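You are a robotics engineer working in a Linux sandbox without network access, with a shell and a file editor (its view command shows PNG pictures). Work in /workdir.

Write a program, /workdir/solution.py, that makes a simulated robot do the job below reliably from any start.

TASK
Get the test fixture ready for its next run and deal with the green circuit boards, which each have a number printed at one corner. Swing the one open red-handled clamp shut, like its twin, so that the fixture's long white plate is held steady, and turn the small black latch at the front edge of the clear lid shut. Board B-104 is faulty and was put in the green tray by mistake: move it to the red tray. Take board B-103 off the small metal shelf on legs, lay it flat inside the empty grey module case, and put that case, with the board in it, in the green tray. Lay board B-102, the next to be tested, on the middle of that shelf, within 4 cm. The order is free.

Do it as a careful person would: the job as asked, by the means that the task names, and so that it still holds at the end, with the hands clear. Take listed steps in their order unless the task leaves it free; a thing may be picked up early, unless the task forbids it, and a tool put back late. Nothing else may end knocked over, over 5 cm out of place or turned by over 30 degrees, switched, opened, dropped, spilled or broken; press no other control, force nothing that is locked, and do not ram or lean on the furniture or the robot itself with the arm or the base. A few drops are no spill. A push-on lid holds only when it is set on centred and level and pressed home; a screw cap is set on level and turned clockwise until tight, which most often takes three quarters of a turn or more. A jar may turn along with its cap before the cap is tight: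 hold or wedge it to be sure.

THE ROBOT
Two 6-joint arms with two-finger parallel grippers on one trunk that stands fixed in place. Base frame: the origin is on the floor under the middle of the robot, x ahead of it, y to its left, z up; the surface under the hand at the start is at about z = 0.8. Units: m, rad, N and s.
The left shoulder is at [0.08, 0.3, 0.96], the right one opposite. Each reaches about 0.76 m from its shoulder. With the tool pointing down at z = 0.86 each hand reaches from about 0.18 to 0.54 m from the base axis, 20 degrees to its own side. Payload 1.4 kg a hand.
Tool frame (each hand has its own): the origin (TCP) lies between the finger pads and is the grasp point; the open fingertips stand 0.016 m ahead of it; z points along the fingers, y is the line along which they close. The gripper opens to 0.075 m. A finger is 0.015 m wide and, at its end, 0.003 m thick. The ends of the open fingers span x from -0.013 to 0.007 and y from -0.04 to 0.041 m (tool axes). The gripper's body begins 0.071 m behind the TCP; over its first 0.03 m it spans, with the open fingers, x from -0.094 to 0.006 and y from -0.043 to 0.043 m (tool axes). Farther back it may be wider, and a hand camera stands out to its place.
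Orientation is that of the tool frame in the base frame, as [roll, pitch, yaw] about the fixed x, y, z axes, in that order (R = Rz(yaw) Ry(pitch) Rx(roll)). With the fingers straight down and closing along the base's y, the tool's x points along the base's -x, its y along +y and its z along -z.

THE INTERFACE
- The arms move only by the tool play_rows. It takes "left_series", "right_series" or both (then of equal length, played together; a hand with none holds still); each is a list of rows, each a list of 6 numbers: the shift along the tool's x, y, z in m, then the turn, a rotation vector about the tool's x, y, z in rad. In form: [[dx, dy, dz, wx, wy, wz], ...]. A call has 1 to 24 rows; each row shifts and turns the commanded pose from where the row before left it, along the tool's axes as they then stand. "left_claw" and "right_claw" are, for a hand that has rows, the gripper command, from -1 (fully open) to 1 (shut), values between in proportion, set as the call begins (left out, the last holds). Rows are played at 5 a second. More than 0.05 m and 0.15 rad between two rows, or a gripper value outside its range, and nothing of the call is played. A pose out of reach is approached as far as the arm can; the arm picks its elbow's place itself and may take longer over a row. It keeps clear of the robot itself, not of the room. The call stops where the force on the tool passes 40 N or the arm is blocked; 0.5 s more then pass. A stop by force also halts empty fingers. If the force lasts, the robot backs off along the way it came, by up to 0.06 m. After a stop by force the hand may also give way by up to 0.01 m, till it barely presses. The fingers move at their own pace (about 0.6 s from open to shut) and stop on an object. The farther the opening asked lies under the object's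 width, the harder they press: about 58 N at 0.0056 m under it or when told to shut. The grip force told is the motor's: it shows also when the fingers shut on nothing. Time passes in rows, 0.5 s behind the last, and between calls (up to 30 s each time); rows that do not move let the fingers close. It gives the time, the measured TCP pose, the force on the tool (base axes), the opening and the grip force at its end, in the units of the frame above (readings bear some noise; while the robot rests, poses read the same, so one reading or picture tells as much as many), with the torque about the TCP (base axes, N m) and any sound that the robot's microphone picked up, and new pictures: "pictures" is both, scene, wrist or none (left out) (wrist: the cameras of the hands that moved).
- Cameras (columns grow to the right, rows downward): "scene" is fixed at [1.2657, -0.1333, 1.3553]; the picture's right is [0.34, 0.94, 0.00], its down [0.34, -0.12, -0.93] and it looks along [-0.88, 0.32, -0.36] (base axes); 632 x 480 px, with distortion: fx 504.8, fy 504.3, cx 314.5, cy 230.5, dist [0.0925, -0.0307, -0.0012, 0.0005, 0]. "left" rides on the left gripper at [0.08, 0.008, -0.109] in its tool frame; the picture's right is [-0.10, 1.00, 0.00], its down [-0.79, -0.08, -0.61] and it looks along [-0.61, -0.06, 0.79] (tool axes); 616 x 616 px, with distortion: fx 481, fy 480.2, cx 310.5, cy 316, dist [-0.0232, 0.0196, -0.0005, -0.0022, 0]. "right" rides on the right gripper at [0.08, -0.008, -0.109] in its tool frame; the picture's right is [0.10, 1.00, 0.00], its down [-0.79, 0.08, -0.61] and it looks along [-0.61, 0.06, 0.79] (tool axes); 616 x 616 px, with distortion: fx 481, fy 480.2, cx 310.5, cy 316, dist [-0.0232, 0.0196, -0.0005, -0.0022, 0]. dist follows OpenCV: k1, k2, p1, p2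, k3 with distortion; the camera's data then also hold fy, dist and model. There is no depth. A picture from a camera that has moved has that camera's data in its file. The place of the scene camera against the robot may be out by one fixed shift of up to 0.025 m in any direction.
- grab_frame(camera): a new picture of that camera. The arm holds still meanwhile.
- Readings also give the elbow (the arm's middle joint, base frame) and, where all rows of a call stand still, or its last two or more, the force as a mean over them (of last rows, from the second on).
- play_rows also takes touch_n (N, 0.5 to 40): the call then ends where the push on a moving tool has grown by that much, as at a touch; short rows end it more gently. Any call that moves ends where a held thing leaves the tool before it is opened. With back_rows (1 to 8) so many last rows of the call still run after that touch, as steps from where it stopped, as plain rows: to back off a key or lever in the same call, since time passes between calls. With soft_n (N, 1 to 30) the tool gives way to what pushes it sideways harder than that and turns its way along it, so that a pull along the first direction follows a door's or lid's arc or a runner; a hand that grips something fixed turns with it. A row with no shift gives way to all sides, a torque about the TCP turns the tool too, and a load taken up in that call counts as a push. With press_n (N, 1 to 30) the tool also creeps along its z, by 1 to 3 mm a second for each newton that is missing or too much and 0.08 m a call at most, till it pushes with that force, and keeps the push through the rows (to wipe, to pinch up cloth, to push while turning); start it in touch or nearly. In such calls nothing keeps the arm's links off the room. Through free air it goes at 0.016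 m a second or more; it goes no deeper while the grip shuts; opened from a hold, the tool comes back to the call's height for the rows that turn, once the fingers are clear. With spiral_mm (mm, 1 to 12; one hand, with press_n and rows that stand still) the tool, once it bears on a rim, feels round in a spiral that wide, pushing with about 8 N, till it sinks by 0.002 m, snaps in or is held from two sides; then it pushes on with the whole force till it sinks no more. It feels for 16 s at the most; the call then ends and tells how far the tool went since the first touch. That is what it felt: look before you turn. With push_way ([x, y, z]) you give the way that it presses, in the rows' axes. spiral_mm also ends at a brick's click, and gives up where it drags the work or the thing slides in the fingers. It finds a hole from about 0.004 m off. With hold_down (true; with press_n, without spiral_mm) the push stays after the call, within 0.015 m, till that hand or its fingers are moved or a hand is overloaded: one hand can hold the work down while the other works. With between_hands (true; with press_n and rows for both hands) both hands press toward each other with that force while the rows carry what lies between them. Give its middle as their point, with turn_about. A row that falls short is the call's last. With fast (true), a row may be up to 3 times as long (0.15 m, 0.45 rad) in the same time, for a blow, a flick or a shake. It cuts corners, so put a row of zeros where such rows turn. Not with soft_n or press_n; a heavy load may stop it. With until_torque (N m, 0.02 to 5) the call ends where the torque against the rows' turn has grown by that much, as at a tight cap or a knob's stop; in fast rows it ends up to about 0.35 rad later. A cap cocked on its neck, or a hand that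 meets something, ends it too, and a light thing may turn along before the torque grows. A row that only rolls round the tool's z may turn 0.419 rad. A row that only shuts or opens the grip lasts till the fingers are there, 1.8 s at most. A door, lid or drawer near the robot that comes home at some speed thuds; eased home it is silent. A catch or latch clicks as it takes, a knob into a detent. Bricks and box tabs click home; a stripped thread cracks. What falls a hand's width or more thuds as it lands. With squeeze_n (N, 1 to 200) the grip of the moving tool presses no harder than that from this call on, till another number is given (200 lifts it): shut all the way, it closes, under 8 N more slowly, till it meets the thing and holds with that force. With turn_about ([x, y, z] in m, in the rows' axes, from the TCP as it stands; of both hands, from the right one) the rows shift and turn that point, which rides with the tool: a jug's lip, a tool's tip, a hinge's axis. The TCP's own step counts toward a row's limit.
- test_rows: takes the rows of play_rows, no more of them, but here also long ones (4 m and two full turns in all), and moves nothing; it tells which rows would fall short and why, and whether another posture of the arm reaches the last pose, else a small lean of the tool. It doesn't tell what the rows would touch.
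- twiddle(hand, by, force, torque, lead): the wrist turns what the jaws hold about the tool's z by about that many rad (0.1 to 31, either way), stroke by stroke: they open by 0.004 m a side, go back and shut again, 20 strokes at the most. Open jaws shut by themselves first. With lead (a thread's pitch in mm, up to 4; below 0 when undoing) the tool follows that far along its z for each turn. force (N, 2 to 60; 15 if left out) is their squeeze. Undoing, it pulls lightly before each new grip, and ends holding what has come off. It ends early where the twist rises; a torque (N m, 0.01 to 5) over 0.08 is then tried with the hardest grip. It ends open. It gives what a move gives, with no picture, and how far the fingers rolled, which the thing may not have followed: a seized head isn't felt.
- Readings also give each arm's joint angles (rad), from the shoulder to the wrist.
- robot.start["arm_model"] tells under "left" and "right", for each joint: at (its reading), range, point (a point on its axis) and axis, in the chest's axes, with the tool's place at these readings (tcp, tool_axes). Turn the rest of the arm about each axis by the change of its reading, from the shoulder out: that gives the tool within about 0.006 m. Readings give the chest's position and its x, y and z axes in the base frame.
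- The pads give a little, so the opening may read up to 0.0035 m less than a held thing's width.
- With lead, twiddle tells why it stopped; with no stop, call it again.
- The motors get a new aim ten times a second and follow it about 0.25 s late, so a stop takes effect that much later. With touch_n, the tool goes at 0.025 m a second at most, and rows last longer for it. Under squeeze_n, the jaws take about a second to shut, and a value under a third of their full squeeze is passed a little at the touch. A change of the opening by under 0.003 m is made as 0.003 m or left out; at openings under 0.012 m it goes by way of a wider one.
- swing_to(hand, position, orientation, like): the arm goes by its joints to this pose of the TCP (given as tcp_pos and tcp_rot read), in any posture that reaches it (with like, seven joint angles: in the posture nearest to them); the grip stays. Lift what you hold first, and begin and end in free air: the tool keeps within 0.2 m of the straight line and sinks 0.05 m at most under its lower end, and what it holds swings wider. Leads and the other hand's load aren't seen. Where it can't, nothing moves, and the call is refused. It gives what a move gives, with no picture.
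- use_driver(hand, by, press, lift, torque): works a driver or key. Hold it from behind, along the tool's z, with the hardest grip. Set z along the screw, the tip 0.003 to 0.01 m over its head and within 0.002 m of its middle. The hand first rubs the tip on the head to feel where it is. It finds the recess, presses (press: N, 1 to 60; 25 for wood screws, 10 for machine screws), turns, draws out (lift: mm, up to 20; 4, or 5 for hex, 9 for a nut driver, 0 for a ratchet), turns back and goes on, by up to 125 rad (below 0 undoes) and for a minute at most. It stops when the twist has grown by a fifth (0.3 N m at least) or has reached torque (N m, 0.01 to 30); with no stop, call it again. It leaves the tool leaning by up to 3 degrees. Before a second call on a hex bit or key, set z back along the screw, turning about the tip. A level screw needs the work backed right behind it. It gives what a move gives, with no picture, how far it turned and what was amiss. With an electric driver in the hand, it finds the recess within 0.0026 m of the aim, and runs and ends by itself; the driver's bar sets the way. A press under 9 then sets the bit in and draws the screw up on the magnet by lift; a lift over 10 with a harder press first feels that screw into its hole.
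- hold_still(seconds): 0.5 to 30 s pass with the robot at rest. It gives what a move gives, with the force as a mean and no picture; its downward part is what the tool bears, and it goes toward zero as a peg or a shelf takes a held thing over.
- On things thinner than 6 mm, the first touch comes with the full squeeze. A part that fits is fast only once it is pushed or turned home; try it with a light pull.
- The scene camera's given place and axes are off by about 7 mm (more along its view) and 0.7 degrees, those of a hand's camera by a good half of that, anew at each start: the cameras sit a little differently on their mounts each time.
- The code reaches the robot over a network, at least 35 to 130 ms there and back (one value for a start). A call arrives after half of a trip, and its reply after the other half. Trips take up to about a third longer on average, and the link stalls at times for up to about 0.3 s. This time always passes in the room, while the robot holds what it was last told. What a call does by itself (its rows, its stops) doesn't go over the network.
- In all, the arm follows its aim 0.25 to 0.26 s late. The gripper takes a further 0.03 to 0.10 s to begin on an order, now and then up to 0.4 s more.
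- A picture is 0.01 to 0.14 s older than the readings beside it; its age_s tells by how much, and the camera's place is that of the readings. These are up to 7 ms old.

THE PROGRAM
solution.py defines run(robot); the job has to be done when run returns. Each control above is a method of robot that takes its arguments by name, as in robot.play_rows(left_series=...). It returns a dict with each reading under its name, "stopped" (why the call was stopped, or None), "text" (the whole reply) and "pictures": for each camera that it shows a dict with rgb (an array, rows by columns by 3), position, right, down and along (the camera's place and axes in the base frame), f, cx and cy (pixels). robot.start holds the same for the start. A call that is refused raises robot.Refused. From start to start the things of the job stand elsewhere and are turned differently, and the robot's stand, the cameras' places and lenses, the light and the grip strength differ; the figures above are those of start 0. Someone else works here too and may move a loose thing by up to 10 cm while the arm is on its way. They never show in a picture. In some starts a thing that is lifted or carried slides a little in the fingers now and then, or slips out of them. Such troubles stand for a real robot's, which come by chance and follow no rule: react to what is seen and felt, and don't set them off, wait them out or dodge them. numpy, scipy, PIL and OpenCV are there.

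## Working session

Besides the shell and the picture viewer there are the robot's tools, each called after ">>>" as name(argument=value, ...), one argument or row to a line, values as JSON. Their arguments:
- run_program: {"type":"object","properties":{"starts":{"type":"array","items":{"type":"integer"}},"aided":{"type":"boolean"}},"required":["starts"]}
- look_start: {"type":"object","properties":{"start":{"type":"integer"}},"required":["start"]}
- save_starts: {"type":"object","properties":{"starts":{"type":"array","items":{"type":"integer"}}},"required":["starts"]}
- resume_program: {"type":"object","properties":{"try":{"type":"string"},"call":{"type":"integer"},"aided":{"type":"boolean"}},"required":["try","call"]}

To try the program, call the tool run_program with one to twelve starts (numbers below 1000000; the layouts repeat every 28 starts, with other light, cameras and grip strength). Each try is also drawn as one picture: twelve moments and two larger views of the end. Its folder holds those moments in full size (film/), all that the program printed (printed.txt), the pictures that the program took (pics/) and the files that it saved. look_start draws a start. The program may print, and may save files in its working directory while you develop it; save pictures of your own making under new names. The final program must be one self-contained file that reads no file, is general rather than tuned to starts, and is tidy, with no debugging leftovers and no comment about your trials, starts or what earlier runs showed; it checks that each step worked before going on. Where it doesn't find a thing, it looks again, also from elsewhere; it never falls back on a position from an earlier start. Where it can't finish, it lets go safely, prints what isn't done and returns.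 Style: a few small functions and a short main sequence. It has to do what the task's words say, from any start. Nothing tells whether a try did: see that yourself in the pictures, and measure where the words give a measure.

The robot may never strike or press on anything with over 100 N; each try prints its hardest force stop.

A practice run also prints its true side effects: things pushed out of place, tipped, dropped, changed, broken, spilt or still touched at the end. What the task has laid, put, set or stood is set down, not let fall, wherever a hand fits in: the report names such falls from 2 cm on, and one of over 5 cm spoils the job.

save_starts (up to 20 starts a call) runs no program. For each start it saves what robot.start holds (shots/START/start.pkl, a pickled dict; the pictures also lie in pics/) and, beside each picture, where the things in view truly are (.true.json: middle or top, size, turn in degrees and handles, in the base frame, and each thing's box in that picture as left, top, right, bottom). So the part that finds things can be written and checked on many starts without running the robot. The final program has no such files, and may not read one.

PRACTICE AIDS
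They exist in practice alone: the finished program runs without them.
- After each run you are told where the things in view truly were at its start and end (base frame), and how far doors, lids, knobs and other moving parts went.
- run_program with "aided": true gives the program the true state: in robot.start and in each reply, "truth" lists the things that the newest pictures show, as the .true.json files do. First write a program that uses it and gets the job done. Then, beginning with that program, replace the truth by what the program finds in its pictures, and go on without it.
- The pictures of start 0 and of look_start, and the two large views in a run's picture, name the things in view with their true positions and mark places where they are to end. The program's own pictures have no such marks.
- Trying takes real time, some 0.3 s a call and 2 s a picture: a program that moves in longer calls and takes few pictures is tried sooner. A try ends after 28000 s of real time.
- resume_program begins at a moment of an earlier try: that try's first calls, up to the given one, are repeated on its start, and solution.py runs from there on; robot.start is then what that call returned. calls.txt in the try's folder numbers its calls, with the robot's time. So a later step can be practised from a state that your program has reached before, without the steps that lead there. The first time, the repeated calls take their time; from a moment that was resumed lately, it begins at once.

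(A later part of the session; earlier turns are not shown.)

```bash
cd /workdir; cat src/p6.py; cat build.py; cat dev/log.py
```

```text
from p5 import *

Grip = namedtuple("Grip", "pose width cost edge_on")
BOARD_GRIPS = [(10, -3, 4, 90, 45.8, 0), (5, 3.2, 4, 0, 58.2, 1)]
CASE_GRIPS = [(64, 0, 3, 0, 26, 0), (-50.6, 0, 6, 90, 3.2, 0.5)]
YAWS = turn(2, np.arange(0, 360, 15) * DEG)
SEATS = shift(z=0.0018) @ YAWS[::12]


@cache
def grips(shape):
    """Ways to hold the shape, from rows of: fingertips' x, y, z (mm), azimuth (degrees), width (mm), cost.

    Leaning far gives reach, but then the camera sees the load edge-on and can't tell its pose.
    """
    def clear(grip):
        fingers = apply(grip.pose, np.array(finger_points(opening(grip)))[:, :3] / 1000)
        return Obstacles([(np.eye(4), shape.boxes)]).distance(fingers).min() > 0.0017

    return list(filter(clear, [
        Grip(shift(x / 1000, y / 1000, z / 1000 + 0.006 * abs(np.sin(tilt)) + 0.013 * max(tilt - 0.9, 0)) @ aim(azimuth * DEG + flip, tilt) @ shift(z=-0.016),
             width / 1000, cost + (tilt / 0.6) ** 2, tilt > 45 * DEG)
        for x, y, z, azimuth, width, cost in (BOARD_GRIPS if shape is BOARD else CASE_GRIPS)
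        for flip in (0, np.pi) for tilt in np.arange(-20, 71, 10) * DEG]))


def walled(support):
    return support not in (None, "shelf")


def opening(grip):
    return grip.width + 0.014


def hover(T):
    return shift(z=0.03) @ T @ shift(z=-0.02)


def effort(arm, poses, gap, obstacles, slack=0.):
    """How awkward each tool pose is, coming from above; infinite where the hand can't get there."""
    reach = np.minimum(arm.solve(poses)[1], arm.solve(hover(poses))[1]) + slack
    cost, fine = np.full(reach.shape, np.inf), reach > 0.003
    fine[fine] = obstacles.room(arm, poses[fine], gap) + slack > 0.001
    room = obstacles.room(arm, hover(poses[fine]), gap) + slack
    cost[fine] = np.where(room > 0.004, 0.02 / reach[fine] + 0.01 / np.clip(room, 0.004, 0.03), np.inf)
    return cost


def efforts(world, shape, places, without=None):
    """The effort for each arm, grip and place of the shape."""
    return np.array([[effort(arm, places @ grip.pose, opening(grip), obstacles) + grip.cost / 2 for grip in grips(shape)]
                     for arm, obstacles in ((arm, world.obstacles(arm, without)) for arm in world.arms)])


def spots(world, name, shape):
    """Free places to put a thing down for a while: on the table near both arms or, for a board, on the empty shelf."""
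    others = [thing for other, thing in world.things.items() if other not in (name, "shelf")]
    taken = Obstacles([(thing.pose, np.c_[thing.shape.boxes.min((0, 2)), thing.shape.boxes.max((0, 2))]) for thing in others]
                      + [(world.station(), np.divide(STATION, 1000))])
    places = np.array([shift(x, y, TABLE) @ yaw for x in np.arange(0.24, 0.45, 0.04) for y in np.arange(-0.32, 0.33, 0.04) for yaw in YAWS[::2]])
    places = list(places[taken.distance(apply(places, shape.ends[:, 0])).min(1) > 0.015])
    if shape is BOARD and all(thing.height < SHELF_TOP - 0.02 for thing in others):
        places += [levelled(world.station()) @ shift(-0.022, y) @ yaw for y in (-0.02, 0.02) for yaw in YAWS[::2]]
    return np.array(places)


def plan(world, name, support, goals, failed):
    """The arm and grip for the next move of a thing, unlike those that failed, and the spots to go by if it can't go straight to a goal."""
    thing = world.things[name]
    start, end = efforts(world, thing.shape, thing.pose[None])[..., 0], efforts(world, thing.shape, goals, name).min(-1)
    end[:, [grip.edge_on and walled(support) for grip in grips(thing.shape)]] = np.inf
    for arm, bad in failed:
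        start[world.arms.index(arm)] += [0.7 * alike(grip.pose, bad.pose, 0.01, 0.2) + 0.5 * (grip is bad) for grip in grips(thing.shape)]
    rest = end
    if (start + end).min() > 6:
        places = spots(world, name, thing.shape)
        middle = efforts(world, thing.shape, places, name)
        detour = 0.5 + 1.5 * sum(norm(places[:, :3, 3] - T[:3, 3], axis=1) for T in (thing.pose, goals[0]))
        for _ in range(2):
            via = middle + detour + (middle + rest[..., None]).min((0, 1))
            rest = np.minimum(end, via.min(-1))
    best = np.unravel_index((start + rest).argmin(), start.shape)
    plan.dbg = [start[best], rest[best], end[best]]  #DEV
    if np.isinf(start[best] + rest[best]):
        raise Trouble("no grip leads to its goal")
    return world.arms[best[0]], grips(thing.shape)[best[1]], places[via[best] < rest[best] + 0.3] if rest[best] < end[best] else None


class Load:
    """A thing in the hand, and its pose in the tool's frame."""

    def __init__(self, name, shape, where, grip):
        self.name, self.shape, self.grip = name, shape, grip
        self.pose = self.pinched(where)

    def pinched(self, T):
        """The pose next to T in which the thing sits centred and square between the pads."""
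        return pose(*(six(T @ self.grip.pose) * (1, 0, 1, 0, 1, 0)).reshape(2, 3)) @ inv(self.grip.pose)


def grips_well(arm, grip):
    return max(grip.width - 0.0045, 0.0008) < arm.gap < grip.width + 0.002


def lift(arm):
    start = arm.tool()
    arm.follow(np.concatenate([arm.between(start, shift(z=0.02) @ start, 0.007), arm.between(shift(z=0.02) @ start, hover(start), 0.01)]))


def pick(world, arm, name, grip):
    """Take a thing up, from where a last look shows it."""
    arm.open_to(opening(grip))
    world.travel(arm, hover(world.things[name].pose @ grip.pose))
    if not (world.look(arm, name) and alike(hover(world.seen[name] @ grip.pose), arm.tool(), 0.02, 0.2)):
        raise Trouble("it is no longer where it was")
    where = world.seen[name]
    arm.settle(shift(z=0.02) @ where @ grip.pose, 0.002)
    if arm.settle(where @ grip.pose, 0.0015, 2) > 0.005:
        raise Trouble("the fingers don't get down beside it")
    arm.open_to(0)
    note("gripped", arm.gap * 1000, grip.width * 1000)  #DEV
    if not grips_well(arm, grip):
        arm.open_to(opening(grip))
        raise Trouble("the grip missed")
    arm.held = Load(name, world.things.pop(name).shape, inv(arm.tool()) @ where, grip)
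    lift(arm)
    world.look(arm)


def easiest(world, arm, goals):
    """The index of the goal for the held thing that the hand gets to best."""
    poses = goals @ inv(arm.held.pose)
    cost = effort(arm, poses, opening(arm.held.grip), world.obstacles(arm), 0.004)
    if np.isinf(cost.min()):
        raise Trouble("the goal is out of reach with this grip")
    return (cost + 0.1 * norm(arm.solve(poses)[0] - arm.q, axis=1)).argmin()


def sight_past_load(world, arm, support, near):
    """Look at the support from beside the pose near, where the load hides the least of it."""
    def worth(T):
        seen = edges_in_view(world.pic, thing.shape, inv(T @ arm.lens()) @ thing.pose, blockers(world.pic, []))
        return min(seen[lengthwise].mean(), seen[~lengthwise].mean()) - norm((T - near)[:3, 3] * (1, 1, 3))

    thing, steps = world.things[support], (-0.06, -0.03, 0, 0.03, 0.06)
    lengthwise, poses = np.ptp(thing.shape.ends[..., 0], axis=1) > 0, pose(list(product(steps, steps, (0, 0.03, 0.06)))) @ near
    poses = poses[(world.obstacles(arm).room(arm, poses, arm.gap, arm.held) > MARGIN) & (arm.solve(poses)[1] > 0.003)]
    for view in sorted([near, *poses], key=worth)[::-4][:3]:
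        note("vantage", (view - near)[:3, 3] * 1000, worth(view))  #DEV
        world.travel(arm, view)
        if world.look(arm, support):
            return
    raise Trouble(f"the {support} is no longer where it was")


def release(world, arm, z=None):
    held, arm.held = arm.held, None
    world.things[held.name] = Thing(held.shape, levelled(arm.tool() @ held.pose, z), 0.003)
    arm.open_to(opening(held.grip))
    lift(arm)
    world.look(arm, held.name)


def lower(world, arm, target):
    """Lower the load by short steps, which the joints follow best; returns how high above its target it comes to rest."""
    for height in (0.025, 0.02, 0.016, 0.012, 0.006, -0.001):
        if height > 0.015:
            world.look(arm)
        arm.go(shift(z=height) @ target(), 0.006)
        note("lower", height, (arm.tool() - target())[:3, 3] * 1000, six(inv(target()) @ arm.tool())[3:] / DEG)  #DEV
        above = (arm.tool() - target())[2, 3]
        if above > height + 0.004 and height < 0.015:
            break
    return above


def place(world, arm, support, places):
    """Set the held thing down at one of the places, which are given in its support's frame (None: the base frame)."""
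    def goals():
        return levelled(world.things[support].pose) @ places if support else places

    def target():
        return goals()[goal] @ inv(arm.held.pose)

    for _ in range(5):
        goal = easiest(world, arm, goals())
        if walled(support):
            sight_past_load(world, arm, support, hover(target()))
            goal = easiest(world, arm, goals())
        world.travel(arm, hover(target()))
        if lower(world, arm, target) < (0.006 if support == "case" else 0.013):
            return release(world, arm)
        lift(arm)
    raise Trouble("it doesn't go down into its place")


def recover(world):
    """After a trouble: note where a lost load fell, lift the hands clear, and set down what is still held."""
    world.seen = {}
    for arm in world.busy:
        if arm.held and not grips_well(arm, arm.held.grip):
            over_shelf = SHELF.half[0] > abs((inv(world.station()) @ arm.tool() @ arm.held.pose)[:2, 3]).max()
            release(world, arm, SHELF_TOP if over_shelf else TABLE)
        if world.obstacles(arm).room(arm, arm.tool()[None], arm.gap, arm.held)[0] < MARGIN:
            lift(arm)
        if arm.held:
            world.look(arm)
            place(world, arm, None, spots(world, arm.held.name, arm.held.shape))


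def bring(world, name, support, places, tolerance):
    """Bring a thing to one of the places in its support's frame (None: the base frame), unless it is seen there."""
    troubled, failed = False, []
    for _ in range(14):
        try:
            if troubled:
                recover(world)
            for wanted in (support, name):
                if wanted and wanted not in world.seen:
                    world.find(wanted)
            goals = world.things[support].pose @ places if support else places
            off = six(inv(goals) @ world.things[name].pose)
            if ((norm(off[:, :2], axis=1) < tolerance) & (abs(off[:, 2]) < 0.004) & (abs(off[:, 5]) < 0.2)).any():
                return True
            arm, grip, between = plan(world, name, support, goals, failed[1:])
            failed.append((arm, grip))
            note("PLAN", name, arm.side, grip.width, np.arccos(-grip.pose[2, 2]) / DEG, between is not None, np.hstack(plan.dbg))  #DEV
            pick(world, arm, name, grip)
            place(world, arm, *((support, places) if between is None else (None, between)))
            troubled, failed = False, []
        except Trouble as trouble:
            print(f"{name}: {trouble}")
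            troubled = True
    put_down_here(world)
    return False


def put_down_here(world):
    """The last resort for what a hand still holds: lower it until it touches, and let go."""
    for arm in (arm for arm in world.arms if arm.held):
        with suppress(Trouble):
            arm.go(shift(z=TABLE - (arm.tool() @ arm.held.pose)[2, 3]) @ arm.tool(), 0.005, touch_n=12)
        with suppress(Trouble):
            release(world, arm)


def ready_case(world):
    """Move the empty case to where a board goes in well, if it doesn't lie so."""
    with suppress(Trouble):
        world.find("case")
    now = efforts(world, BOARD, world.things["case"].pose @ SEATS).min()
    note("case ease", now)  #DEV
    if now > 1.35:
        places = spots(world, "case", CASE)
        ease = np.min([efforts(world, BOARD, places @ seat, "case")[:, [grip.width < 0.05 for grip in grips(BOARD)]] for seat in SEATS], (0, 1, 2))
        ease += 1.5 * norm(places[:, :3, 3] - world.things["case"].pose[:3, 3], axis=1)
        bring(world, "case", None, places[ease < ease.min() + 0.15], 0.02)


def fill_case(world):
    return bring(world, "B-103", "case", SEATS, 0.005)


def stow_case(world):
    """Put the case in the green tray, with the board as a part of it on the way."""
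    seat = inv(world.things["case"].pose) @ world.things.pop("B-103").pose
    world.things["case"].shape = FULL_CASE
    stowed = bring(world, "case", "green tray", TRAY_FLOOR @ YAWS[[0, 1, 2, 10, 11, 12, 13, 14, 22, 23]] @ shift(-0.006), 0.025)
    world.things["case"].shape, world.things["B-103"] = CASE, Thing(BOARD, world.things["case"].pose @ seat, 0.003)
    return stowed
"""build.py [dev files...]: joins src/p*.py into solution.py; with dev files, keeps #DEV lines and appends them."""
import sys,glob,re
dev=sys.argv[1:]; out=[]
for f in sorted(glob.glob('/workdir/src/p?.py'))+[f'/workdir/dev/{d}.py' for d in dev]:
    L=[l for l in open(f).read().split('\n') if not re.match(r'from (p\d|u) import \*',l) and (dev or not l.rstrip().endswith('#DEV'))]
    out.append('\n'.join(L).strip('\n'))
open('/workdir/solution.py','w').write('\n\n\n'.join(out)+'\n')
import py_compile; py_compile.compile('/workdir/solution.py',doraise=True); print(sum(o.count('\n')+3 for o in out),'lines')
import pickle, time
LOG = []
np.set_printoptions(precision=1, suppress=True, linewidth=200)
LAST = {}
NOTES = open('notes.txt', 'w')
_print = print


def print(*a, **k):
    _print(*a, **k)
    if 'file' not in k: _print('>>>', *a, file=NOTES)




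def note(*a):
    a = [f"{x.score:.2f}/{x.share:.2f}" if isinstance(x, Fit) else f"{x:.3g}" if isinstance(x, float) else x for x in a]
    print(f"[{LAST.get('n', 0)}]", *a, file=NOTES, flush=True)


def true_poses():
    tr = LAST.get('truth') or []
    tr = tr['things'] if isinstance(tr, dict) else tr
    out = []
    for t in tr:
        n = t['name']
        if n == 'circuit board' and 'yaw' in t: out.append((BOARD, pose(t['centre'][:2] + [t['centre'][2] - .009], [0, 0, t['yaw'] * DEG]), t['tilt']))
        if n == 'grey module case' and 'yaw' in t: out.append((CASE, pose(t['centre'][:2] + [t['centre'][2] - .0073], [0, 0, (t['yaw'] + 90) * DEG]) @ shift(-.0085), t['tilt']))
        if n in ('pass tray', 'reject tray'): out.append((GREEN_TRAY if n[0] == 'p' else RED_TRAY, pose(t['centre'][:2] + [.8], [0, 0, (t['yaw'] + 90) * DEG]), 0))
        if n == 'pick-off shelf': out.append((SHELF, shift(*t['top']) @ shift(y=-.011), 0))
    return out


def versus(shape, T):
    c = [(norm(P[:3, 3] - T[:3, 3]), shape.nearest_twin(P, T), tilt) for s, P, tilt in true_poses() if s is shape or (s is CASE and shape is FULL_CASE)]
    if not c: return ''
    d, P, tilt = min(c, key=lambda c: c[0])
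    return f"{(T - P)[:3, 3] * 1000}{six(inv(P) @ levelled(T))[5] / DEG:.1f}" + (f" tilt{tilt}" if tilt else '')


def report(world, pic, fits, wanted):
    arm = pic.arm
    line = [f"{n} {f.score:.2f}/{f.share:.2f}{versus(world.things[n].shape, world.seen[n])}" for n, f in fits.items()]
    if arm.held:
        T = arm.tool() @ arm.held.pose
        if 'case' in world.things and norm((T - world.things['case'].pose)[:3, 3]) < .1: line.append(f"fused {versus(CASE, world.things['case'].pose)}")
        line.append(f"HELD tilt {np.arccos(min(T[2, 2], 1)) / DEG:.1f} {versus(arm.held.shape, T)}")
    note(f"look#{len(LOG) - 1}", arm.side[0], wanted, '|', ' | '.join(line))
    LOG[-1].update(wanted=wanted, errors=arm.errors, mount=arm.mount, q=arm.q, gap=arm.gap, held=arm.held and (SHAPES.index(arm.held.shape), arm.held.pose),
                   things={n: (SHAPES.index(t.shape), t.pose) for n, t in world.things.items()}, fits={n: tuple(f) for n, f in fits.items()})


SHAPES = [BOARD, CASE, FULL_CASE, SHELF, GREEN_TRAY, RED_TRAY]
_picture = Arm.picture


def picture(self):
    pic = _picture(self)
    LOG[-1].update(errors=self.errors, mount=self.mount, q=self.q, gap=self.gap)
    return pic


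Arm.picture = picture


class Spy:
    def __init__(s, robot): s.robot, s.start, s.Refused = robot, robot.start, robot.Refused

    def __getattr__(s, name):
        def call(**k):
            r = getattr(s.robot, name)(**k); LAST['n'] = LAST.get('n', 0) + 1
            if name == 'grab_frame':
                LAST['truth'] = r.get('truth'); d = dict(r['pictures'][k['camera']]); d['rgb'] = cv2.imencode('.png', d['rgb'])[1]
                LOG.append(dict(side=k['camera'], data=d, truth=r.get('truth'), call=LAST['n']))
            else: LAST['reply'] = r
            if r.get('stopped'): note('STOPPED', r['text'][:400])
            return r
        return call


_run = run


def run(robot):
    t0 = time.time()
    try: _run(Spy(robot))
    finally:
        note('real', time.time() - t0, 'sim', LAST.get('reply', {}).get('time'))
        pickle.dump(dict(log=LOG, trace=TRACE, start=dict(robot.start)), open('log.pkl', 'wb'))


def lever_true(name):
    tr = LAST.get('truth') or []
    tr = tr['things'] if isinstance(tr, dict) else tr
    return next((t for t in tr if t['name'] == ('lid latch' if name == 'latch' else 'console-side clamp lever')), None)


def lever_truth(lever, pic, angle, offset):
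    t = lever_true(lever.name); F = pose(pic.camera()[:3, :3] @ offset) @ lever.frame
    LOG[-1].update(lever=(lever.name, F, angle, lever.frame))
    return f"#{len(LOG) - 1} " + ('' if t is None else f"TRUE {t['now']} err {(F[:3, 3] - t['pivot'] - (0, 0, .049 * (lever.name == 'latch'))) * 1000}")


TRACE = []


def trace(arm, path, aims, stopped):
    TRACE.append(dict(n=LAST.get('n'), side=arm.side, path=path, aims=aims, q=arm.q, motors=arm.angles(LAST['reply'][arm.side + '_joint angles']), stopped=stopped, held=bool(arm.held), r=norm(arm.tool()[:2, 3] - arm.base[:2]), text=sounds()))


def sounds():
    r = LAST['reply']
    return [l for l in r['text'].split('\n') if not l.startswith(('left_', 'right_', 'time', 'chest'))]
```

```bash
cd /workdir; ls -la runs/035_start170 runs/035_start170/pics | head -60; tail -25 runs/035_start170/notes.txt | cut -c1-260; cat /tmp/lv.sh
```

```text
runs/035_start170:
total 1656
drwxr-xr-x  4 agent agent    4096 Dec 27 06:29 .
drwxr-xr-x 89 agent agent    4096 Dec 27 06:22 ..
-rw-r--r--  1 agent agent    4588 Jan  1  1970 calls.txt
drwxr-xr-x  2 agent agent    4096 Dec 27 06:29 film
-rw-r--r--  1 agent agent 1580585 Jan  1  1970 film.png
-rw-r--r--  1 agent agent    8469 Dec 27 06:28 notes.txt
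drwxr-xr-x  2 agent agent    4096 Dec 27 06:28 pics
-rw-r--r--  1 agent agent       0 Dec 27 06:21 printed.txt
-rw-r--r--  1 agent agent   74742 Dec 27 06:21 solution.py

runs/035_start170/pics:
total 32824
drwxr-xr-x 2 agent agent   4096 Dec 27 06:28 .
drwxr-xr-x 4 agent agent   4096 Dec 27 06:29 ..
-rw-r--r-- 1 agent agent    280 Jan  1  1970 000_left.json
-rw-r--r-- 1 agent agent 400294 Jan  1  1970 000_left.png
-rw-r--r-- 1 agent agent    277 Jan  1  1970 000_right.json
-rw-r--r-- 1 agent agent 481212 Jan  1  1970 000_right.png
-rw-r--r-- 1 agent agent    274 Jan  1  1970 000_scene.json
-rw-r--r-- 1 agent agent 490204 Jan  1  1970 000_scene.png
-rw-r--r-- 1 agent agent    274 Jan  1  1970 004_left.json
-rw-r--r-- 1 agent agent 441929 Jan  1  1970 004_left.png
-rw-r--r-- 1 agent agent    277 Jan  1  1970 006_left.json
-rw-r--r-- 1 agent agent 430868 Jan  1  1970 006_left.png
-rw-r--r-- 1 agent agent    277 Jan  1  1970 008_left.json
-rw-r--r-- 1 agent agent 426596 Jan  1  1970 008_left.png
-rw-r--r-- 1 agent agent    279 Jan  1  1970 011_left.json
-rw-r--r-- 1 agent agent 449201 Jan  1  1970 011_left.png
-rw-r--r-- 1 agent agent    278 Jan  1  1970 013_left.json
-rw-r--r-- 1 agent agent 462867 Jan  1  1970 013_left.png
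-rw-r--r-- 1 agent agent    277 Jan  1  1970 015_left.json
-rw-r--r-- 1 agent agent 441517 Jan  1  1970 015_left.png
-rw-r--r-- 1 agent agent    278 Jan  1  1970 018_left.json
-rw-r--r-- 1 agent agent 455271 Jan  1  1970 018_left.png
-rw-r--r-- 1 agent agent    277 Jan  1  1970 020_left.json
-rw-r--r-- 1 agent agent 479983 Jan  1  1970 020_left.png
-rw-r--r-- 1 agent agent    277 Jan  1  1970 022_left.json
-rw-r--r-- 1 agent agent 468156 Jan  1  1970 022_left.png
-rw-r--r-- 1 agent agent    276 Jan  1  1970 025_left.json
-rw-r--r-- 1 agent agent 458421 Jan  1  1970 025_left.png
-rw-r--r-- 1 agent agent    278 Jan  1  1970 028_right.json
-rw-r--r-- 1 agent agent 487122 Jan  1  1970 028_right.png
-rw-r--r-- 1 agent agent    280 Jan  1  1970 031_right.json
-rw-r--r-- 1 agent agent 509886 Jan  1  1970 031_right.png
-rw-r--r-- 1 agent agent    280 Jan  1  1970 033_right.json
-rw-r--r-- 1 agent agent 502459 Jan  1  1970 033_right.png
-rw-r--r-- 1 agent agent    278 Jan  1  1970 036_right.json
-rw-r--r-- 1 agent agent 512965 Jan  1  1970 036_right.png
-rw-r--r-- 1 agent agent    280 Jan  1  1970 038_right.json
-rw-r--r-- 1 agent agent 526833 Jan  1  1970 038_right.png
-rw-r--r-- 1 agent agent    280 Jan  1  1970 040_right.json
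-rw-r--r-- 1 agent agent 501521 Jan  1  1970 040_right.png
-rw-r--r-- 1 agent agent    280 Jan  1  1970 043_right.json
-rw-r--r-- 1 agent agent 505646 Jan  1  1970 043_right.png
-rw-r--r-- 1 agent agent    279 Jan  1  1970 045_right.json
-rw-r--r-- 1 agent agent 518125 Jan  1  1970 045_right.png
-rw-r--r-- 1 agent agent    280 Jan  1  1970 047_right.json
-rw-r--r-- 1 agent agent 522795 Jan  1  1970 047_right.png
[183] push option left 1.78 [  0.   84.  -60.   11.5] [21.6 22.  22.4 20.5] [15.5 28.7 14.9] [4.5 1.5 0.  0. ]
[185] settle [-0.4  0.7  1.7] [ 0.2 -0.1 -0.1]
[186] stroke [-0.3  0.9  0.1] 0
[187] stroke [ 3.6 -1.5 -1.3] 0
[188] stroke [ 6.5 -5.  -0.4] 0
[189] stroke [-0.9 -0.8  0.5] 0
[190] stroke [-2.  -0.6  1.7] 0
[191] stroke [-2.3 -2.8  2. ] 0
[192] stroke [-1.9 -1.5  2.2] 0
[193] stroke [ 1.8  1.5 -0.2] 0
[194] lean [ 0.1 -2.9  0.8] 2.87 [-0.2  4.4 10.2] 0
[195] lean [ 0.4 -4.4  2.8] 7.26 [0.  4.5 9.5] 0
[196] lean [-1.  -7.6  3.4] 14.9 [1.1 2.6 0.7] 0
[197] lean [-0.9 -7.1  3.7] 22 [1.3 4.7 2.1] 1
[198] lean [-1.9 -6.   3.2] 28 [ -1.    0.9 -10.3] 1
[199] settle [ -2.4 -14.7   1.2] [1.2 1.1 0.2]
[200] settle [-4.3 -7.4 -2.2] [0.6 1.4 0.2]
[201] settle [-2.7 -3.4 -1.5] [ 0.5  0.9 -0.1]
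[202] settle [ 1.   0.8 -0.7] [-0.1  0.2  0.1]
[204] lever clamp 0.616 0 [0.4 1.5 2.1] #63 TRUE -0.0 err [-9.8  0.5 -0. ]
[204] push option left 32.8 [ -6.  30. -75.   0.] [-306.5 -297.2 -277.1 -277.1] [-99. -99. -99.] [4.5 8.2 7.5 7.5]
[204] push option right 2.92 [ 36.  60. -30.   0.] [51.2 70.5 89.  89. ] [ 5.  15.  27.4] [7.5 4.  0.  0. ]
[208] shelf view 0.70/0.75 0.70/0.75 0.70/0.75 0.69/0.75 [-0.7 -0.6 -0.5] [-0.7 -0.6 -0.5] [-0.8 -0.6 -0.4] [-0.2 -0.1 -1.2]
[210] shelf view 0.72/0.75 0.72/0.75 0.72/0.75 0.72/0.75 0.62/0.36 [-0.1  0.8 -0.6] [-0.1  0.8 -0.6] [-0.1  0.8 -0.6] [ 0.4  1.2 -1.2] [  16.5 -126.5    0.8]
[212] lever latch 0.537 90 [ 4.7  2.4 -2.4] #66 TRUE 90.0 err [-6.   1.9 -1.1]
lv(){ grep -E "lever|stroke|lean|push option|settle|>>>" /workdir/runs/$1/notes.txt | sed 's/  */ /g; s/\[ /[/g' | awk -v stop="${2:-lever latch}" '/push option/{f=1} $0~stop{exit} f' | awk '/stroke|lean|settle/{split($0,a,/[][]/); printf "%s%s[%s]%s ", (p?"":"[" a[2] "]"), substr($2,1,2), a[4], ($2!="settle"&&$NF==1?"CLICK":""); p=1; next} {if(p)print ""; p=0; print substr($0,1,125)}' | grep -v "option.* 3[0-9]\.[0-9]* \[" | sed -E 's/(-?[0-9]+)\.[0-9]?([] ])/\1\2/g'; }
```

```bash
cd /workdir; free -m; cat /sys/fs/cgroup/memory.max /sys/fs/cgroup/memory.events /sys/fs/cgroup/memory.peak 2>/dev/null; cat dev/t73.py; sed -n 1,200p dev/mock.py; ls -la runs/035_start1*/log.pkl
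```

```text
               total        used        free      shared  buff/cache   available
Mem:            3984         349        3353          13         512        3635
Swap:              0           0           0
from show import *
import p7,time
from p7 import *
np.set_printoptions(precision=1,suppress=True,linewidth=200)
D=getlog('022_start132'); 
p7.note=lambda *a: a[2]<32 and print('   ',a[1],round(a[2],2),*a[3:])
arms=[Arm(Fake(D['start']),s) for s in('left','right')]
class W(World):
    def __init__(s,arms,things): s.arms,s.things,s.drift=arms,things,np.zeros(3)
for dx,dy in((0,-.3),(0,-.4),(.05,-.15)):
  for ex,ang in ((0,58),(0,35),(0,10),(0,2),(.01,58),(-.015,2)):
    w=W(arms,{'shelf':Thing(SHELF,shift(.59+dx+ex,.215+dy,.961))})
    print(dx,dy,ex,ang); L=Lever(w,'clamp'); L.angle=ang*DEG
    try: e=plan_push(L,arms)[2]/DEG; e and print('     end',e)
    except Trouble as e: print(e)
"""mock.py seed0 troubles layouts... : runs solution.py (log build not needed) on a kinematic stand-in with truth-based 'vision'"""
import sys,json,pickle,time,io,traceback,subprocess,re,glob,numpy as np
from multiprocessing import Pool
np.set_printoptions(precision=1,suppress=True,linewidth=200)
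SRC='\n'.join(l for f in sorted(glob.glob('/workdir/src/p?.py')) for l in open(f).read().split('\n') if not re.match(r'from p\d import',l))
START=pickle.load(open('/workdir/runs/005_start4/log.pkl','rb'))['start']
def job(a):
    st,seed,rate=a; G={}; out=[]; notes=[]; rng=np.random.default_rng(seed*100+st)
    exec(compile(SRC,'all','exec'),G); globals().update({k:v for k,v in G.items() if not k.startswith('__')}); cv2.setNumThreads(1)
    G.update(note=lambda *a:notes.append(a),report=lambda *a:0,trace=lambda *a:0,lever_truth=lambda *a:'',print=lambda *a:out.append(' '.join(map(str,a))),LAST={'reply':{'left_wrist_force':np.zeros(3),'right_wrist_force':np.zeros(3)}})
    P={}
    for c in('scene','left','right'):
        for t in json.load(open(f'/workdir/shots/{st}/pics/000_{c}.true.json'))['things']:
            n=t['name']
            if n=='grey module case': P['case']=pose(t['centre'][:2]+[.8],[0,0,(t['yaw']+90)*DEG])@shift(-.0085)
            if n in('pass tray','reject tray'): P['green tray' if n[0]=='p' else 'red tray']=pose(t['centre'][:2]+[.8],[0,0,(t['yaw']+90)*DEG])
            if n=='pick-off shelf': P['shelf']=shift(*t['top'])@shift(y=-.011)
            if n=='circuit board' and (t['foot_top_z'][0]>.9 or t['centre'][0]<.5): z=t['foot_top_z'][0]; P['B-103' if z>.9 else 'B-104' if z>.802 else 'B-102']=pose(t['centre'][:2]+[z],[0,0,t['yaw']*DEG])
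    g=P.setdefault('green tray',pose((.4,-.03,.8),(0,0,np.pi))); P.setdefault('B-104',pose((*g[:2,3],.8034),(0,0,np.pi/2))); P.setdefault('shelf',shift(g[0,3]+.19,g[1,3]+.245,.961)); P.setdefault('B-103',P['shelf']@pose((.02,0,0),(0,0,st))); P.setdefault('red tray',pose((g[0,3]-.065,g[1,3]+.435,.8),(0,0,st)))
    if len(P)<7: return st,'missing '+str(set(P))
    S={'case':CASE,'green tray':GREEN_TRAY,'red tray':RED_TRAY,'shelf':SHELF,'B-102':BOARD,'B-103':BOARD,'B-104':BOARD}; ang={n:d.open for n,d in LEVERS.items()}
    def move(n,T):
        D=T@inv(P[n])
        for m in [m for m in P if m!=n and n not in('B-102','B-103','B-104','shelf') and S[m] in(BOARD,CASE) and norm(P[m][:3,3]-P[n][:3,3])<(.012 if n=='case' else .04)]: P[m]=D@P[m]
        P[n]=T
    def drop(n):
        T=P[n]; z=max([.8]+[z for m,z,r in(('shelf',.961,.06),('red tray',.8034,.05),('green tray',.8034,.05),('case',P['case'][2,3]+.0018,.004)) if m!=n and norm((P[m]-T)[:2,3])<r and T[2,3]>z-.01])
        if T[2,3]-z>.004: out.append(f'(fall {n} {T[2,3]-z:.3f})')
        move(n,levelled(T,z))
    class R:
        start=START; Refused=KeyError; calls=0; held={}; events=0
        def __init__(s): s.a={k:Arm(s,k) for k in('left','right')}; s.cmd={k:a.tool() for k,a in s.a.items()}; s.gap={k:.075 for k in s.a}; s.m={k:a.q for k,a in s.a.items()}
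        def play_rows(s,touch_n=None,**k):
            side='left' if 'left_series' in k else 'right'; a=s.a[side]; s.calls+=1; stopped=None; text=''; rows=np.array(k[side+'_series'])
            assert len(rows)<=24 and norm(rows[:,:3],axis=1).max()<=.05 and norm(rows[:,3:],axis=1).max()<=.15
            if side+'_claw' in k:
                gap=(1-k[side+'_claw'])*.0375
                if gap>0 and side in s.held: drop(s.held.pop(side)[0])
                for n in P if gap==0 else ():
                    for gr in grips(S[n]) if S[n] in(BOARD,CASE) else ():
                        if alike(P[n]@gr.pose,a.tool(),.006,.08): gap=gr.width-.001; s.held[side]=(n,inv(a.tool())@P[n])
                s.gap[side]=gap
            for r in rows:
                s.cmd[side]=s.cmd[side]@pose(r[:3],r[3:]); q=a.solve(s.cmd[side])[0]; b=BACKLASH+FRICTION+FRICTION_PER_M*norm(s.cmd[side][:2,3]-a.base[:2])
                s.m[side]=np.clip(s.m[side],q-b+BACKLASH,q+b-BACKLASH); a.q=np.clip(a.q,s.m[side]-BACKLASH,s.m[side]+BACKLASH)
                if side in s.held:
                    n,H=s.held[side]; move(n,a.tool()@H)
                    if rng.random()<rate*.004 and s.events<3: s.events+=1; out.append(f'(slip {n})'); s.held.pop(side); drop(n); s.gap[side]=0; stopped='left the tool'; s.cmd[side]=a.tool(); break
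            for n,d in LEVERS.items():
                x,y,z=apply(inv(P['shelf']@d.frame)@a.tool(),(0,0,.016))
                if s.gap[side]==0 and abs(z)<.02 and .01<np.hypot(x,y)<.1 and x>-.02 and ang[n]>0:
                    ang[n]=np.clip(np.arctan2(y-.005,x),0,ang[n]); text='click' if ang[n]==0 else ''
            if rng.random()<rate*.012 and s.events<3:
                n=rng.choice([n for n in P if n!='shelf' and n not in[h[0] for h in s.held.values()] and P[n][2,3]<.801 and norm((P[n]-a.tool())[:3,3])>.05]); T=shift(*rng.uniform(-.07,.07,2),0)@P[n]@turn(2,rng.normal(0,.2))
                ob=Obstacles([(P[m],np.c_[S[m].boxes.min((0,2)),S[m].boxes.max((0,2))]) for m in P if norm((P[m]-P[n])[:3,3])>.04]+[(P['shelf'],np.divide(STATION,1000))])
                if ob.distance(apply(T,S[n].ends[:,0])).min()>.01 and T[0,3]>.22: move(n,T); s.events+=1; out.append(f'(moved {n})')
            q=s.m[side]*a.sign+a.zero; return {side+'_joint angles':np.insert(q,2,0),side+'_finger_gap':s.gap[side],'stopped':stopped,'text':text}
        def grab_frame(s,camera): s.calls+=1; return {'pictures':{camera:dict(START['pictures'][camera],rgb=np.full((616,616,3),128,np.uint8))}}
    r=R(); init=Picture.__init__
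    def pinit(s,d,arm): init(s,d,arm); a=r.a[arm.side]; s.true={n:inv(a.camera(a.q))@T for n,T in P.items()}
    def fit(pic,shape,guess,spread,others=(),colours=True):
        for n,T in pic.true.items():
            T=shape.nearest_twin(T,guess)
            if (S[n] is shape or S[n] is CASE and shape is FULL_CASE) and alike(T,guess,.012,.12):
                sh=edges_in_view(pic,shape,T,list(others)+[(S[m],U) for m,U in pic.true.items() if m!=n and not(n=='case' and m=='B-103')]).mean()
                if sh>shape.least and T[2,3]<(.45 if shape is BOARD else .7) and rng.random()>.03*rate: return Fit(.7,T@pose(rng.normal(0,.0002,3)),np.diag([1e7]*3+[1e4]*3),sh)
        return NO_FIT
    def match(s,pic,slack): return .6,ang[s.name],(pic.true['shelf']@s.design.frame-inv(pic.camera())@s.frame)[:3,3]
    cob=G['calibrate_on_boards']
    def cob2(pics): s=cob(pics); out.append('L%dR%d'%(sum(x.arm.side=='left' for x in s),sum(x.arm.side=='right' for x in s))); return s
    G['calibrate_on_boards']=cob2
    Picture.__init__=pinit; Lever.match=match; Arm.find_fingertips=lambda *a:0
    G.update(fit_edges=fit,outline_places=lambda pic,shape,z:[pic.camera()@T for n,T in pic.true.items() if (S[n] is shape or S[n] is CASE and shape is FULL_CASE) and abs((pic.camera()@T)[2,3]-z)<.02 and 0<T[2,3]<.6])
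    t0=time.time()
    try: run(r)
    except Exception: out.append(''.join(traceback.format_exc().split('\n')[-5:])+' @ '+SRC.split('\n')[[f for f in traceback.extract_tb(sys.exc_info()[2]) if f.filename=='all'][-1].lineno-1])
    ok=[norm((P[a]-P[b])[:3,3])<d for a,b,d in(('B-104','red tray',.04),('B-103','case',.004),('case','green tray',.035),('B-102','shelf',.03))]+[v==0 for v in ang.values()]
    plans=' '.join(f"{n[1][-3:]}:{n[2][0]}{n[3]*1000:.0f}/{n[4]:.0f}{'R' if n[5] else ''}" for n in notes if n[0]=='PLAN')
    plans+=' sv%d'%sum(n[0]=='shelf view' and len(n)>1 for n in notes)
    plans+=' ease %.1f'%next((n[1] for n in notes if n[0]=='case ease'),0)
    return st,('OK' if all(ok) else f'FAIL {np.int8(ok)}'),r.calls,f'{time.time()-t0:.0f}s',plans,'|'.join(dict.fromkeys(out))[:400]
if __name__=='__main__':
    L=[int(x) for x in sys.argv[3:]] or range(28)
    for res in Pool(2,maxtasksperchild=1).imap(job,[(st,int(sys.argv[1]),float(sys.argv[2])) for st in L]): print(*res,flush=True)
-rw-r--r-- 1 agent agent 58616229 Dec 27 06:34 runs/035_start171/log.pkl
-rw-r--r-- 1 agent agent 52175181 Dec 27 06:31 runs/035_start176/log.pkl
-rw-r--r-- 1 agent agent 53936150 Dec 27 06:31 runs/035_start178/log.pkl
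-rw-r--r-- 1 agent agent 49342490 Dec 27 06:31 runs/035_start181/log.pkl
-rw-r--r-- 1 agent agent 51595674 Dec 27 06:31 runs/035_start199/log.pkl
```

```bash
cd /workdir; . /tmp/lv.sh; lv 035_start171 | cut -c1-700
```

```text
[170] push option left 7.32 [-12 84 105 11] [14 7 3 2] [7 22 17] [2 1 9 12]
[178] lever clamp 0.682 58 [-3 -2 -3] #63 TRUE 58 err [-12 3 -2]
[179] push option left 5.69 [-12 84 105 11] [13 13 3 3] [7 22 13] [2 1 4 7]
[182] lever clamp 0.556 58 [4 2 2] #64 TRUE 58 err [-8 5 -0]
[182] push option left 6.08 [-12 84 105 11] [13 10 3 3 ] [6 21 14] [2 1 6 10]
[184]se[2 2 -1] se[1 -1 -0] se[-1 0 -7] se[-0 -0 1 ] st[3 -1 2] st[10 -0 -1] st[11 -2 -0] st[7 -4 0] st[-3 -0 1] st[-8 -2 3 ] st[18 -0 -0] st[-1 -0 -0] le[-6 -2 0] le[19 -2 -1] le[3 -2 0 ] le[3 -4 1 ] le[2 -3 -0] le[4 -3 -0] le[1 -2 0] le[2 -2 -0] le[1 -2 -1] se[-7 -17 -4 ] se[0 4 -3] se[0 3 3] se[-0 2 -3] se[-1 -2 -0] 
[212] lever clamp 0.675 -2 [2 4 1] #65 TRUE -0 err [-5 9 0]
[212] push option left 10 [-12 96 60 0] [3 2 2 2] [24 23 23] [8 11 11 14]
[212] push option right 13 [6 72 -105 0] [2 3 3 3] [13 12 12] [22 19 19 16]
[212] push option left 10 [-12 96 60 0] [3 2 2 2] [24 23 23] [8 11 11 14]
[214] lever clamp 0.476 0 [1 -3 -1 ] #66 TRUE -0 err [-4 5 -0]
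[214] push option left 11 [-12 96 60 0] [3 2 2 2] [22 22 22] [11 14 14 17]
[217]se[0 1 -1] se[0 1 -3] se[-1 1 -10] se[-0 0 14] st[26 -3 -0]CLICK st[27 -0 -3 ]CLICK le[4 0 -2] le[3 -0 -2] le[-1 -1 -2] le[1 -3 -1] le[1 -3 -1] le[2 -3 -1] le[-0 -1 -2] le[2 -1 -1] le[1 -1 -1] se[-3 -2 6] se[-2 -0 -4 ] se[-1 1 -2] 
[236] lever clamp 0.504 4 [-0 -3 0] #67 TRUE -0 err [-4 1 0]
[236] push option left 15 [-12 96 60 0] [2 2 1 1] [23 22 21] [18 22 23 26]
[236] push option right 16 [0 78 -90 0] [1 2 2 3 ] [13 7 6] [28 24 23 20]
[236] push option left 15 [-12 96 60 0] [2 2 1 1] [23 22 21] [18 22 23 26]
[238] lever clamp 0.47 2 [1 -1 -0] #68 TRUE -0 err [-3 0 -0]
[238] push option left 16 [-12 96 60 0] [2 1 1 1] [22 21 21] [20 24 25 28]
[241]se[-1 1 2 ] se[-0 2 -1] se[-1 2 -3] se[-2 1 1 ] st[-13 0 -2]CLICK st[-6 -1 -1]CLICK le[7 -1 -1] le[10 -1 -2] le[8 -1 -4] le[8 -4 -4] le[9 -2 -4] le[6 -3 -5] le[5 -3 -4] le[7 -2 -2] le[6 -2 -4] se[-7 -3 24] se[-2 0 27] se[-1 1 3] 
[261] lever clamp 0.613 2 [1 0 1] #69 TRUE -0 err [-2 1 1]
[261] push option left 17 [-12 90 90 11] [2 1 1 0] [19 17 16] [22 26 26 29]
[261] push option right 18 [0 78 -90 0] [1 2 2 2] [13 8 7] [33 30 29 26 ]
[261] push option left 17 [-12 90 90 11] [2 1 1 0] [19 17 16] [22 26 26 29]
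[264] lever clamp 0.603 4 [-4 1 -2] #70 TRUE -0 err [-6 2 -1 ]
[264] push option left 15 [-12 96 60 0] [2 2 2 1] [24 23 22] [16 20 21 24]
[268]se[-2 0 0] se[0 0 -1] st[7 1 -3]CLICK st[-9 1 -3]CLICK le[5 -0 -2] le[7 -1 -3] le[1 -2 -1] le[-0 -5 0 ] le[0 -4 -1] le[0 -3 -2] le[2 -2 -1] le[1 -3 -1] le[1 -3 -1] se[-10 -14 -1] se[-1 -0 3] se[-1 0 -14] se[-1 0 3] se[-1 0 2] 
[288] lever clamp 0.607 0 [3 0 2] #71 TRUE -0 err [-3 3 1]
[288] push option left 16 [-18 90 90 0] [2 1 1 1] [17 22 22] [22 25 25 28]
[288] push option right 18 [0 78 -90 0] [1 2 2 2] [11 7 7] [32 29 29 26]
[288] push option left 16 [-18 90 90 0] [2 1 1 1] [17 22 22] [22 25 25 28]
[292] lever clamp 0.689 -2 [-1 3 -2] #72 TRUE -0 err [-4 7 -0]
[292] push option left 15 [-18 90 90 0] [2 2 2 1] [14 20 20] [19 22 22 25]
[295]se[0 1 -0] st[9 -1 -1 ]CLICK st[0 0 -3]CLICK le[2 -0 -3 ] le[-0 -0 -2] le[0 -0 -2] le[-2 -2 -1] le[-3 -2 -2] le[-2 -2 -2] le[-2 -2 -2] le[-0 -1 -2] le[-1 -1 -2] se[-2 -0 -8] se[-2 -0 2] 
[311] lever clamp 0.691 -2 [0 3 2 ] #73 TRUE -0 err [-4 10 1]
[311] push option left 15 [-12 96 60 0] [2 2 2 1] [23 23 23] [17 20 20 23]
[311] push option right 19 [0 78 -90 0] [1 2 2 2] [11 6 6] [34 30 30 27]
[311] push option left 15 [-12 96 60 0] [2 2 2 1] [23 23 23] [17 20 20 23]
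[313] lever clamp 0.423 -2 [0 -4 -0] #74 TRUE -0 err [-4 6 0]
[313] push option left 16 [-12 96 60 0] [2 2 2 1] [23 22 22] [19 22 22 25]
[316]se[-2 -0 -0] se[-1 0 -4] se[-1 0 2] se[-2 0 -5] st[0 -0 -3 ]CLICK st[-5 1 -3]CLICK le[-1 0 -2] le[6 -0 -2] le[0 -1 -3] le[8 -1 -3] le[4 -0 -3] le[1 0 -1] le[1 -1 -1] le[-3 -2 -4 ] le[-0 -2 -3 ] se[-9 -16 0] se[5 20 16] se[1 5 20] se[-2 -0 1] 
[337] lever clamp 0.525 2 [0 -4 -1] #75 TRUE -0 err [-3 2 -0]
[337] push option left 16 [6 96 -60 11] [2 1 1 0] [12 14 14] [24 27 28 30 ]
[337] push option right 18 [0 78 -90 0] [1 2 2 2] [13 8 7] [32 28 28 24]
[337] push option left 16 [6 96 -60 11] [2 1 1 0] [12 14 14] [24 27 28 30 ]
[339] lever clamp 0.538 0 [1 2 0] #76 TRUE -0 err [-2 5 0]
[339] push option left 16 [6 96 -60 0] [2 1 1 0] [12 15 15] [25 28 28 30 ]
[342]se[-1 3 3] se[-0 1 -0] st[5 -1 -2]CLICK st[-8 -1 -2]CLICK le[-8 -2 -2] le[1 -0 -3] le[9 -2 -5] le[-7 -4 -6] le[-19 -1 -6] le[-7 0 -6] le[21 -2 -6] le[2 -2 -5] le[-5 -2 -5] se[-0 4 -10] se[-1 2 -9] se[-1 0 17] se[-2 -0 -3] se[-4 0 -15] se[-0 2 14] 
[363] lever clamp 0.554 0 [0 -0 1 ] #77 TRUE -0 err [-1 4 1]
[363] push option left 17 [6 90 -105 0] [2 1 1 -1 ] [18 16 16] [26 29 29 30 ]
[363] push option right 19 [0 78 -90 0] [1 2 2 2] [11 7 7] [34 31 31 28]
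[363] push option left 17 [6 90 -105 0] [2 1 1 -1 ] [18 16 16] [26 29 29 30 ]
[365] lever clamp 0.515 0 [-7 -0 -2] #78 TRUE -0 err [-8 4 -1]
[365] push option left 14 [6 90 -105 0] [2 2 2 1] [20 16 16] [20 23 23 26 ]
[368]se[-1 0 -0] st[5 0 -1]CLICK st[3 0 -1]CLICK le[0 -2 -1] le[12 -2 -2] le[-16 -2 -2] le[-7 -0 -2] le[10 -0 -3] le[-13 -3 -2] le[-9 -3 -1] le[-2 -0 -2] le[7 -1 -2] se[-1 2 34] se[-0 2 -4] se[-1 1 -2] 
[385] lever clamp 0.58 0 [-3 1 2] #79 TRUE -0 err [-12 6 0]
[385] push option right 3.65 [36 54 -45 0] [27 44 63 63 ] [5 15 28] [7 4 1 1]
```

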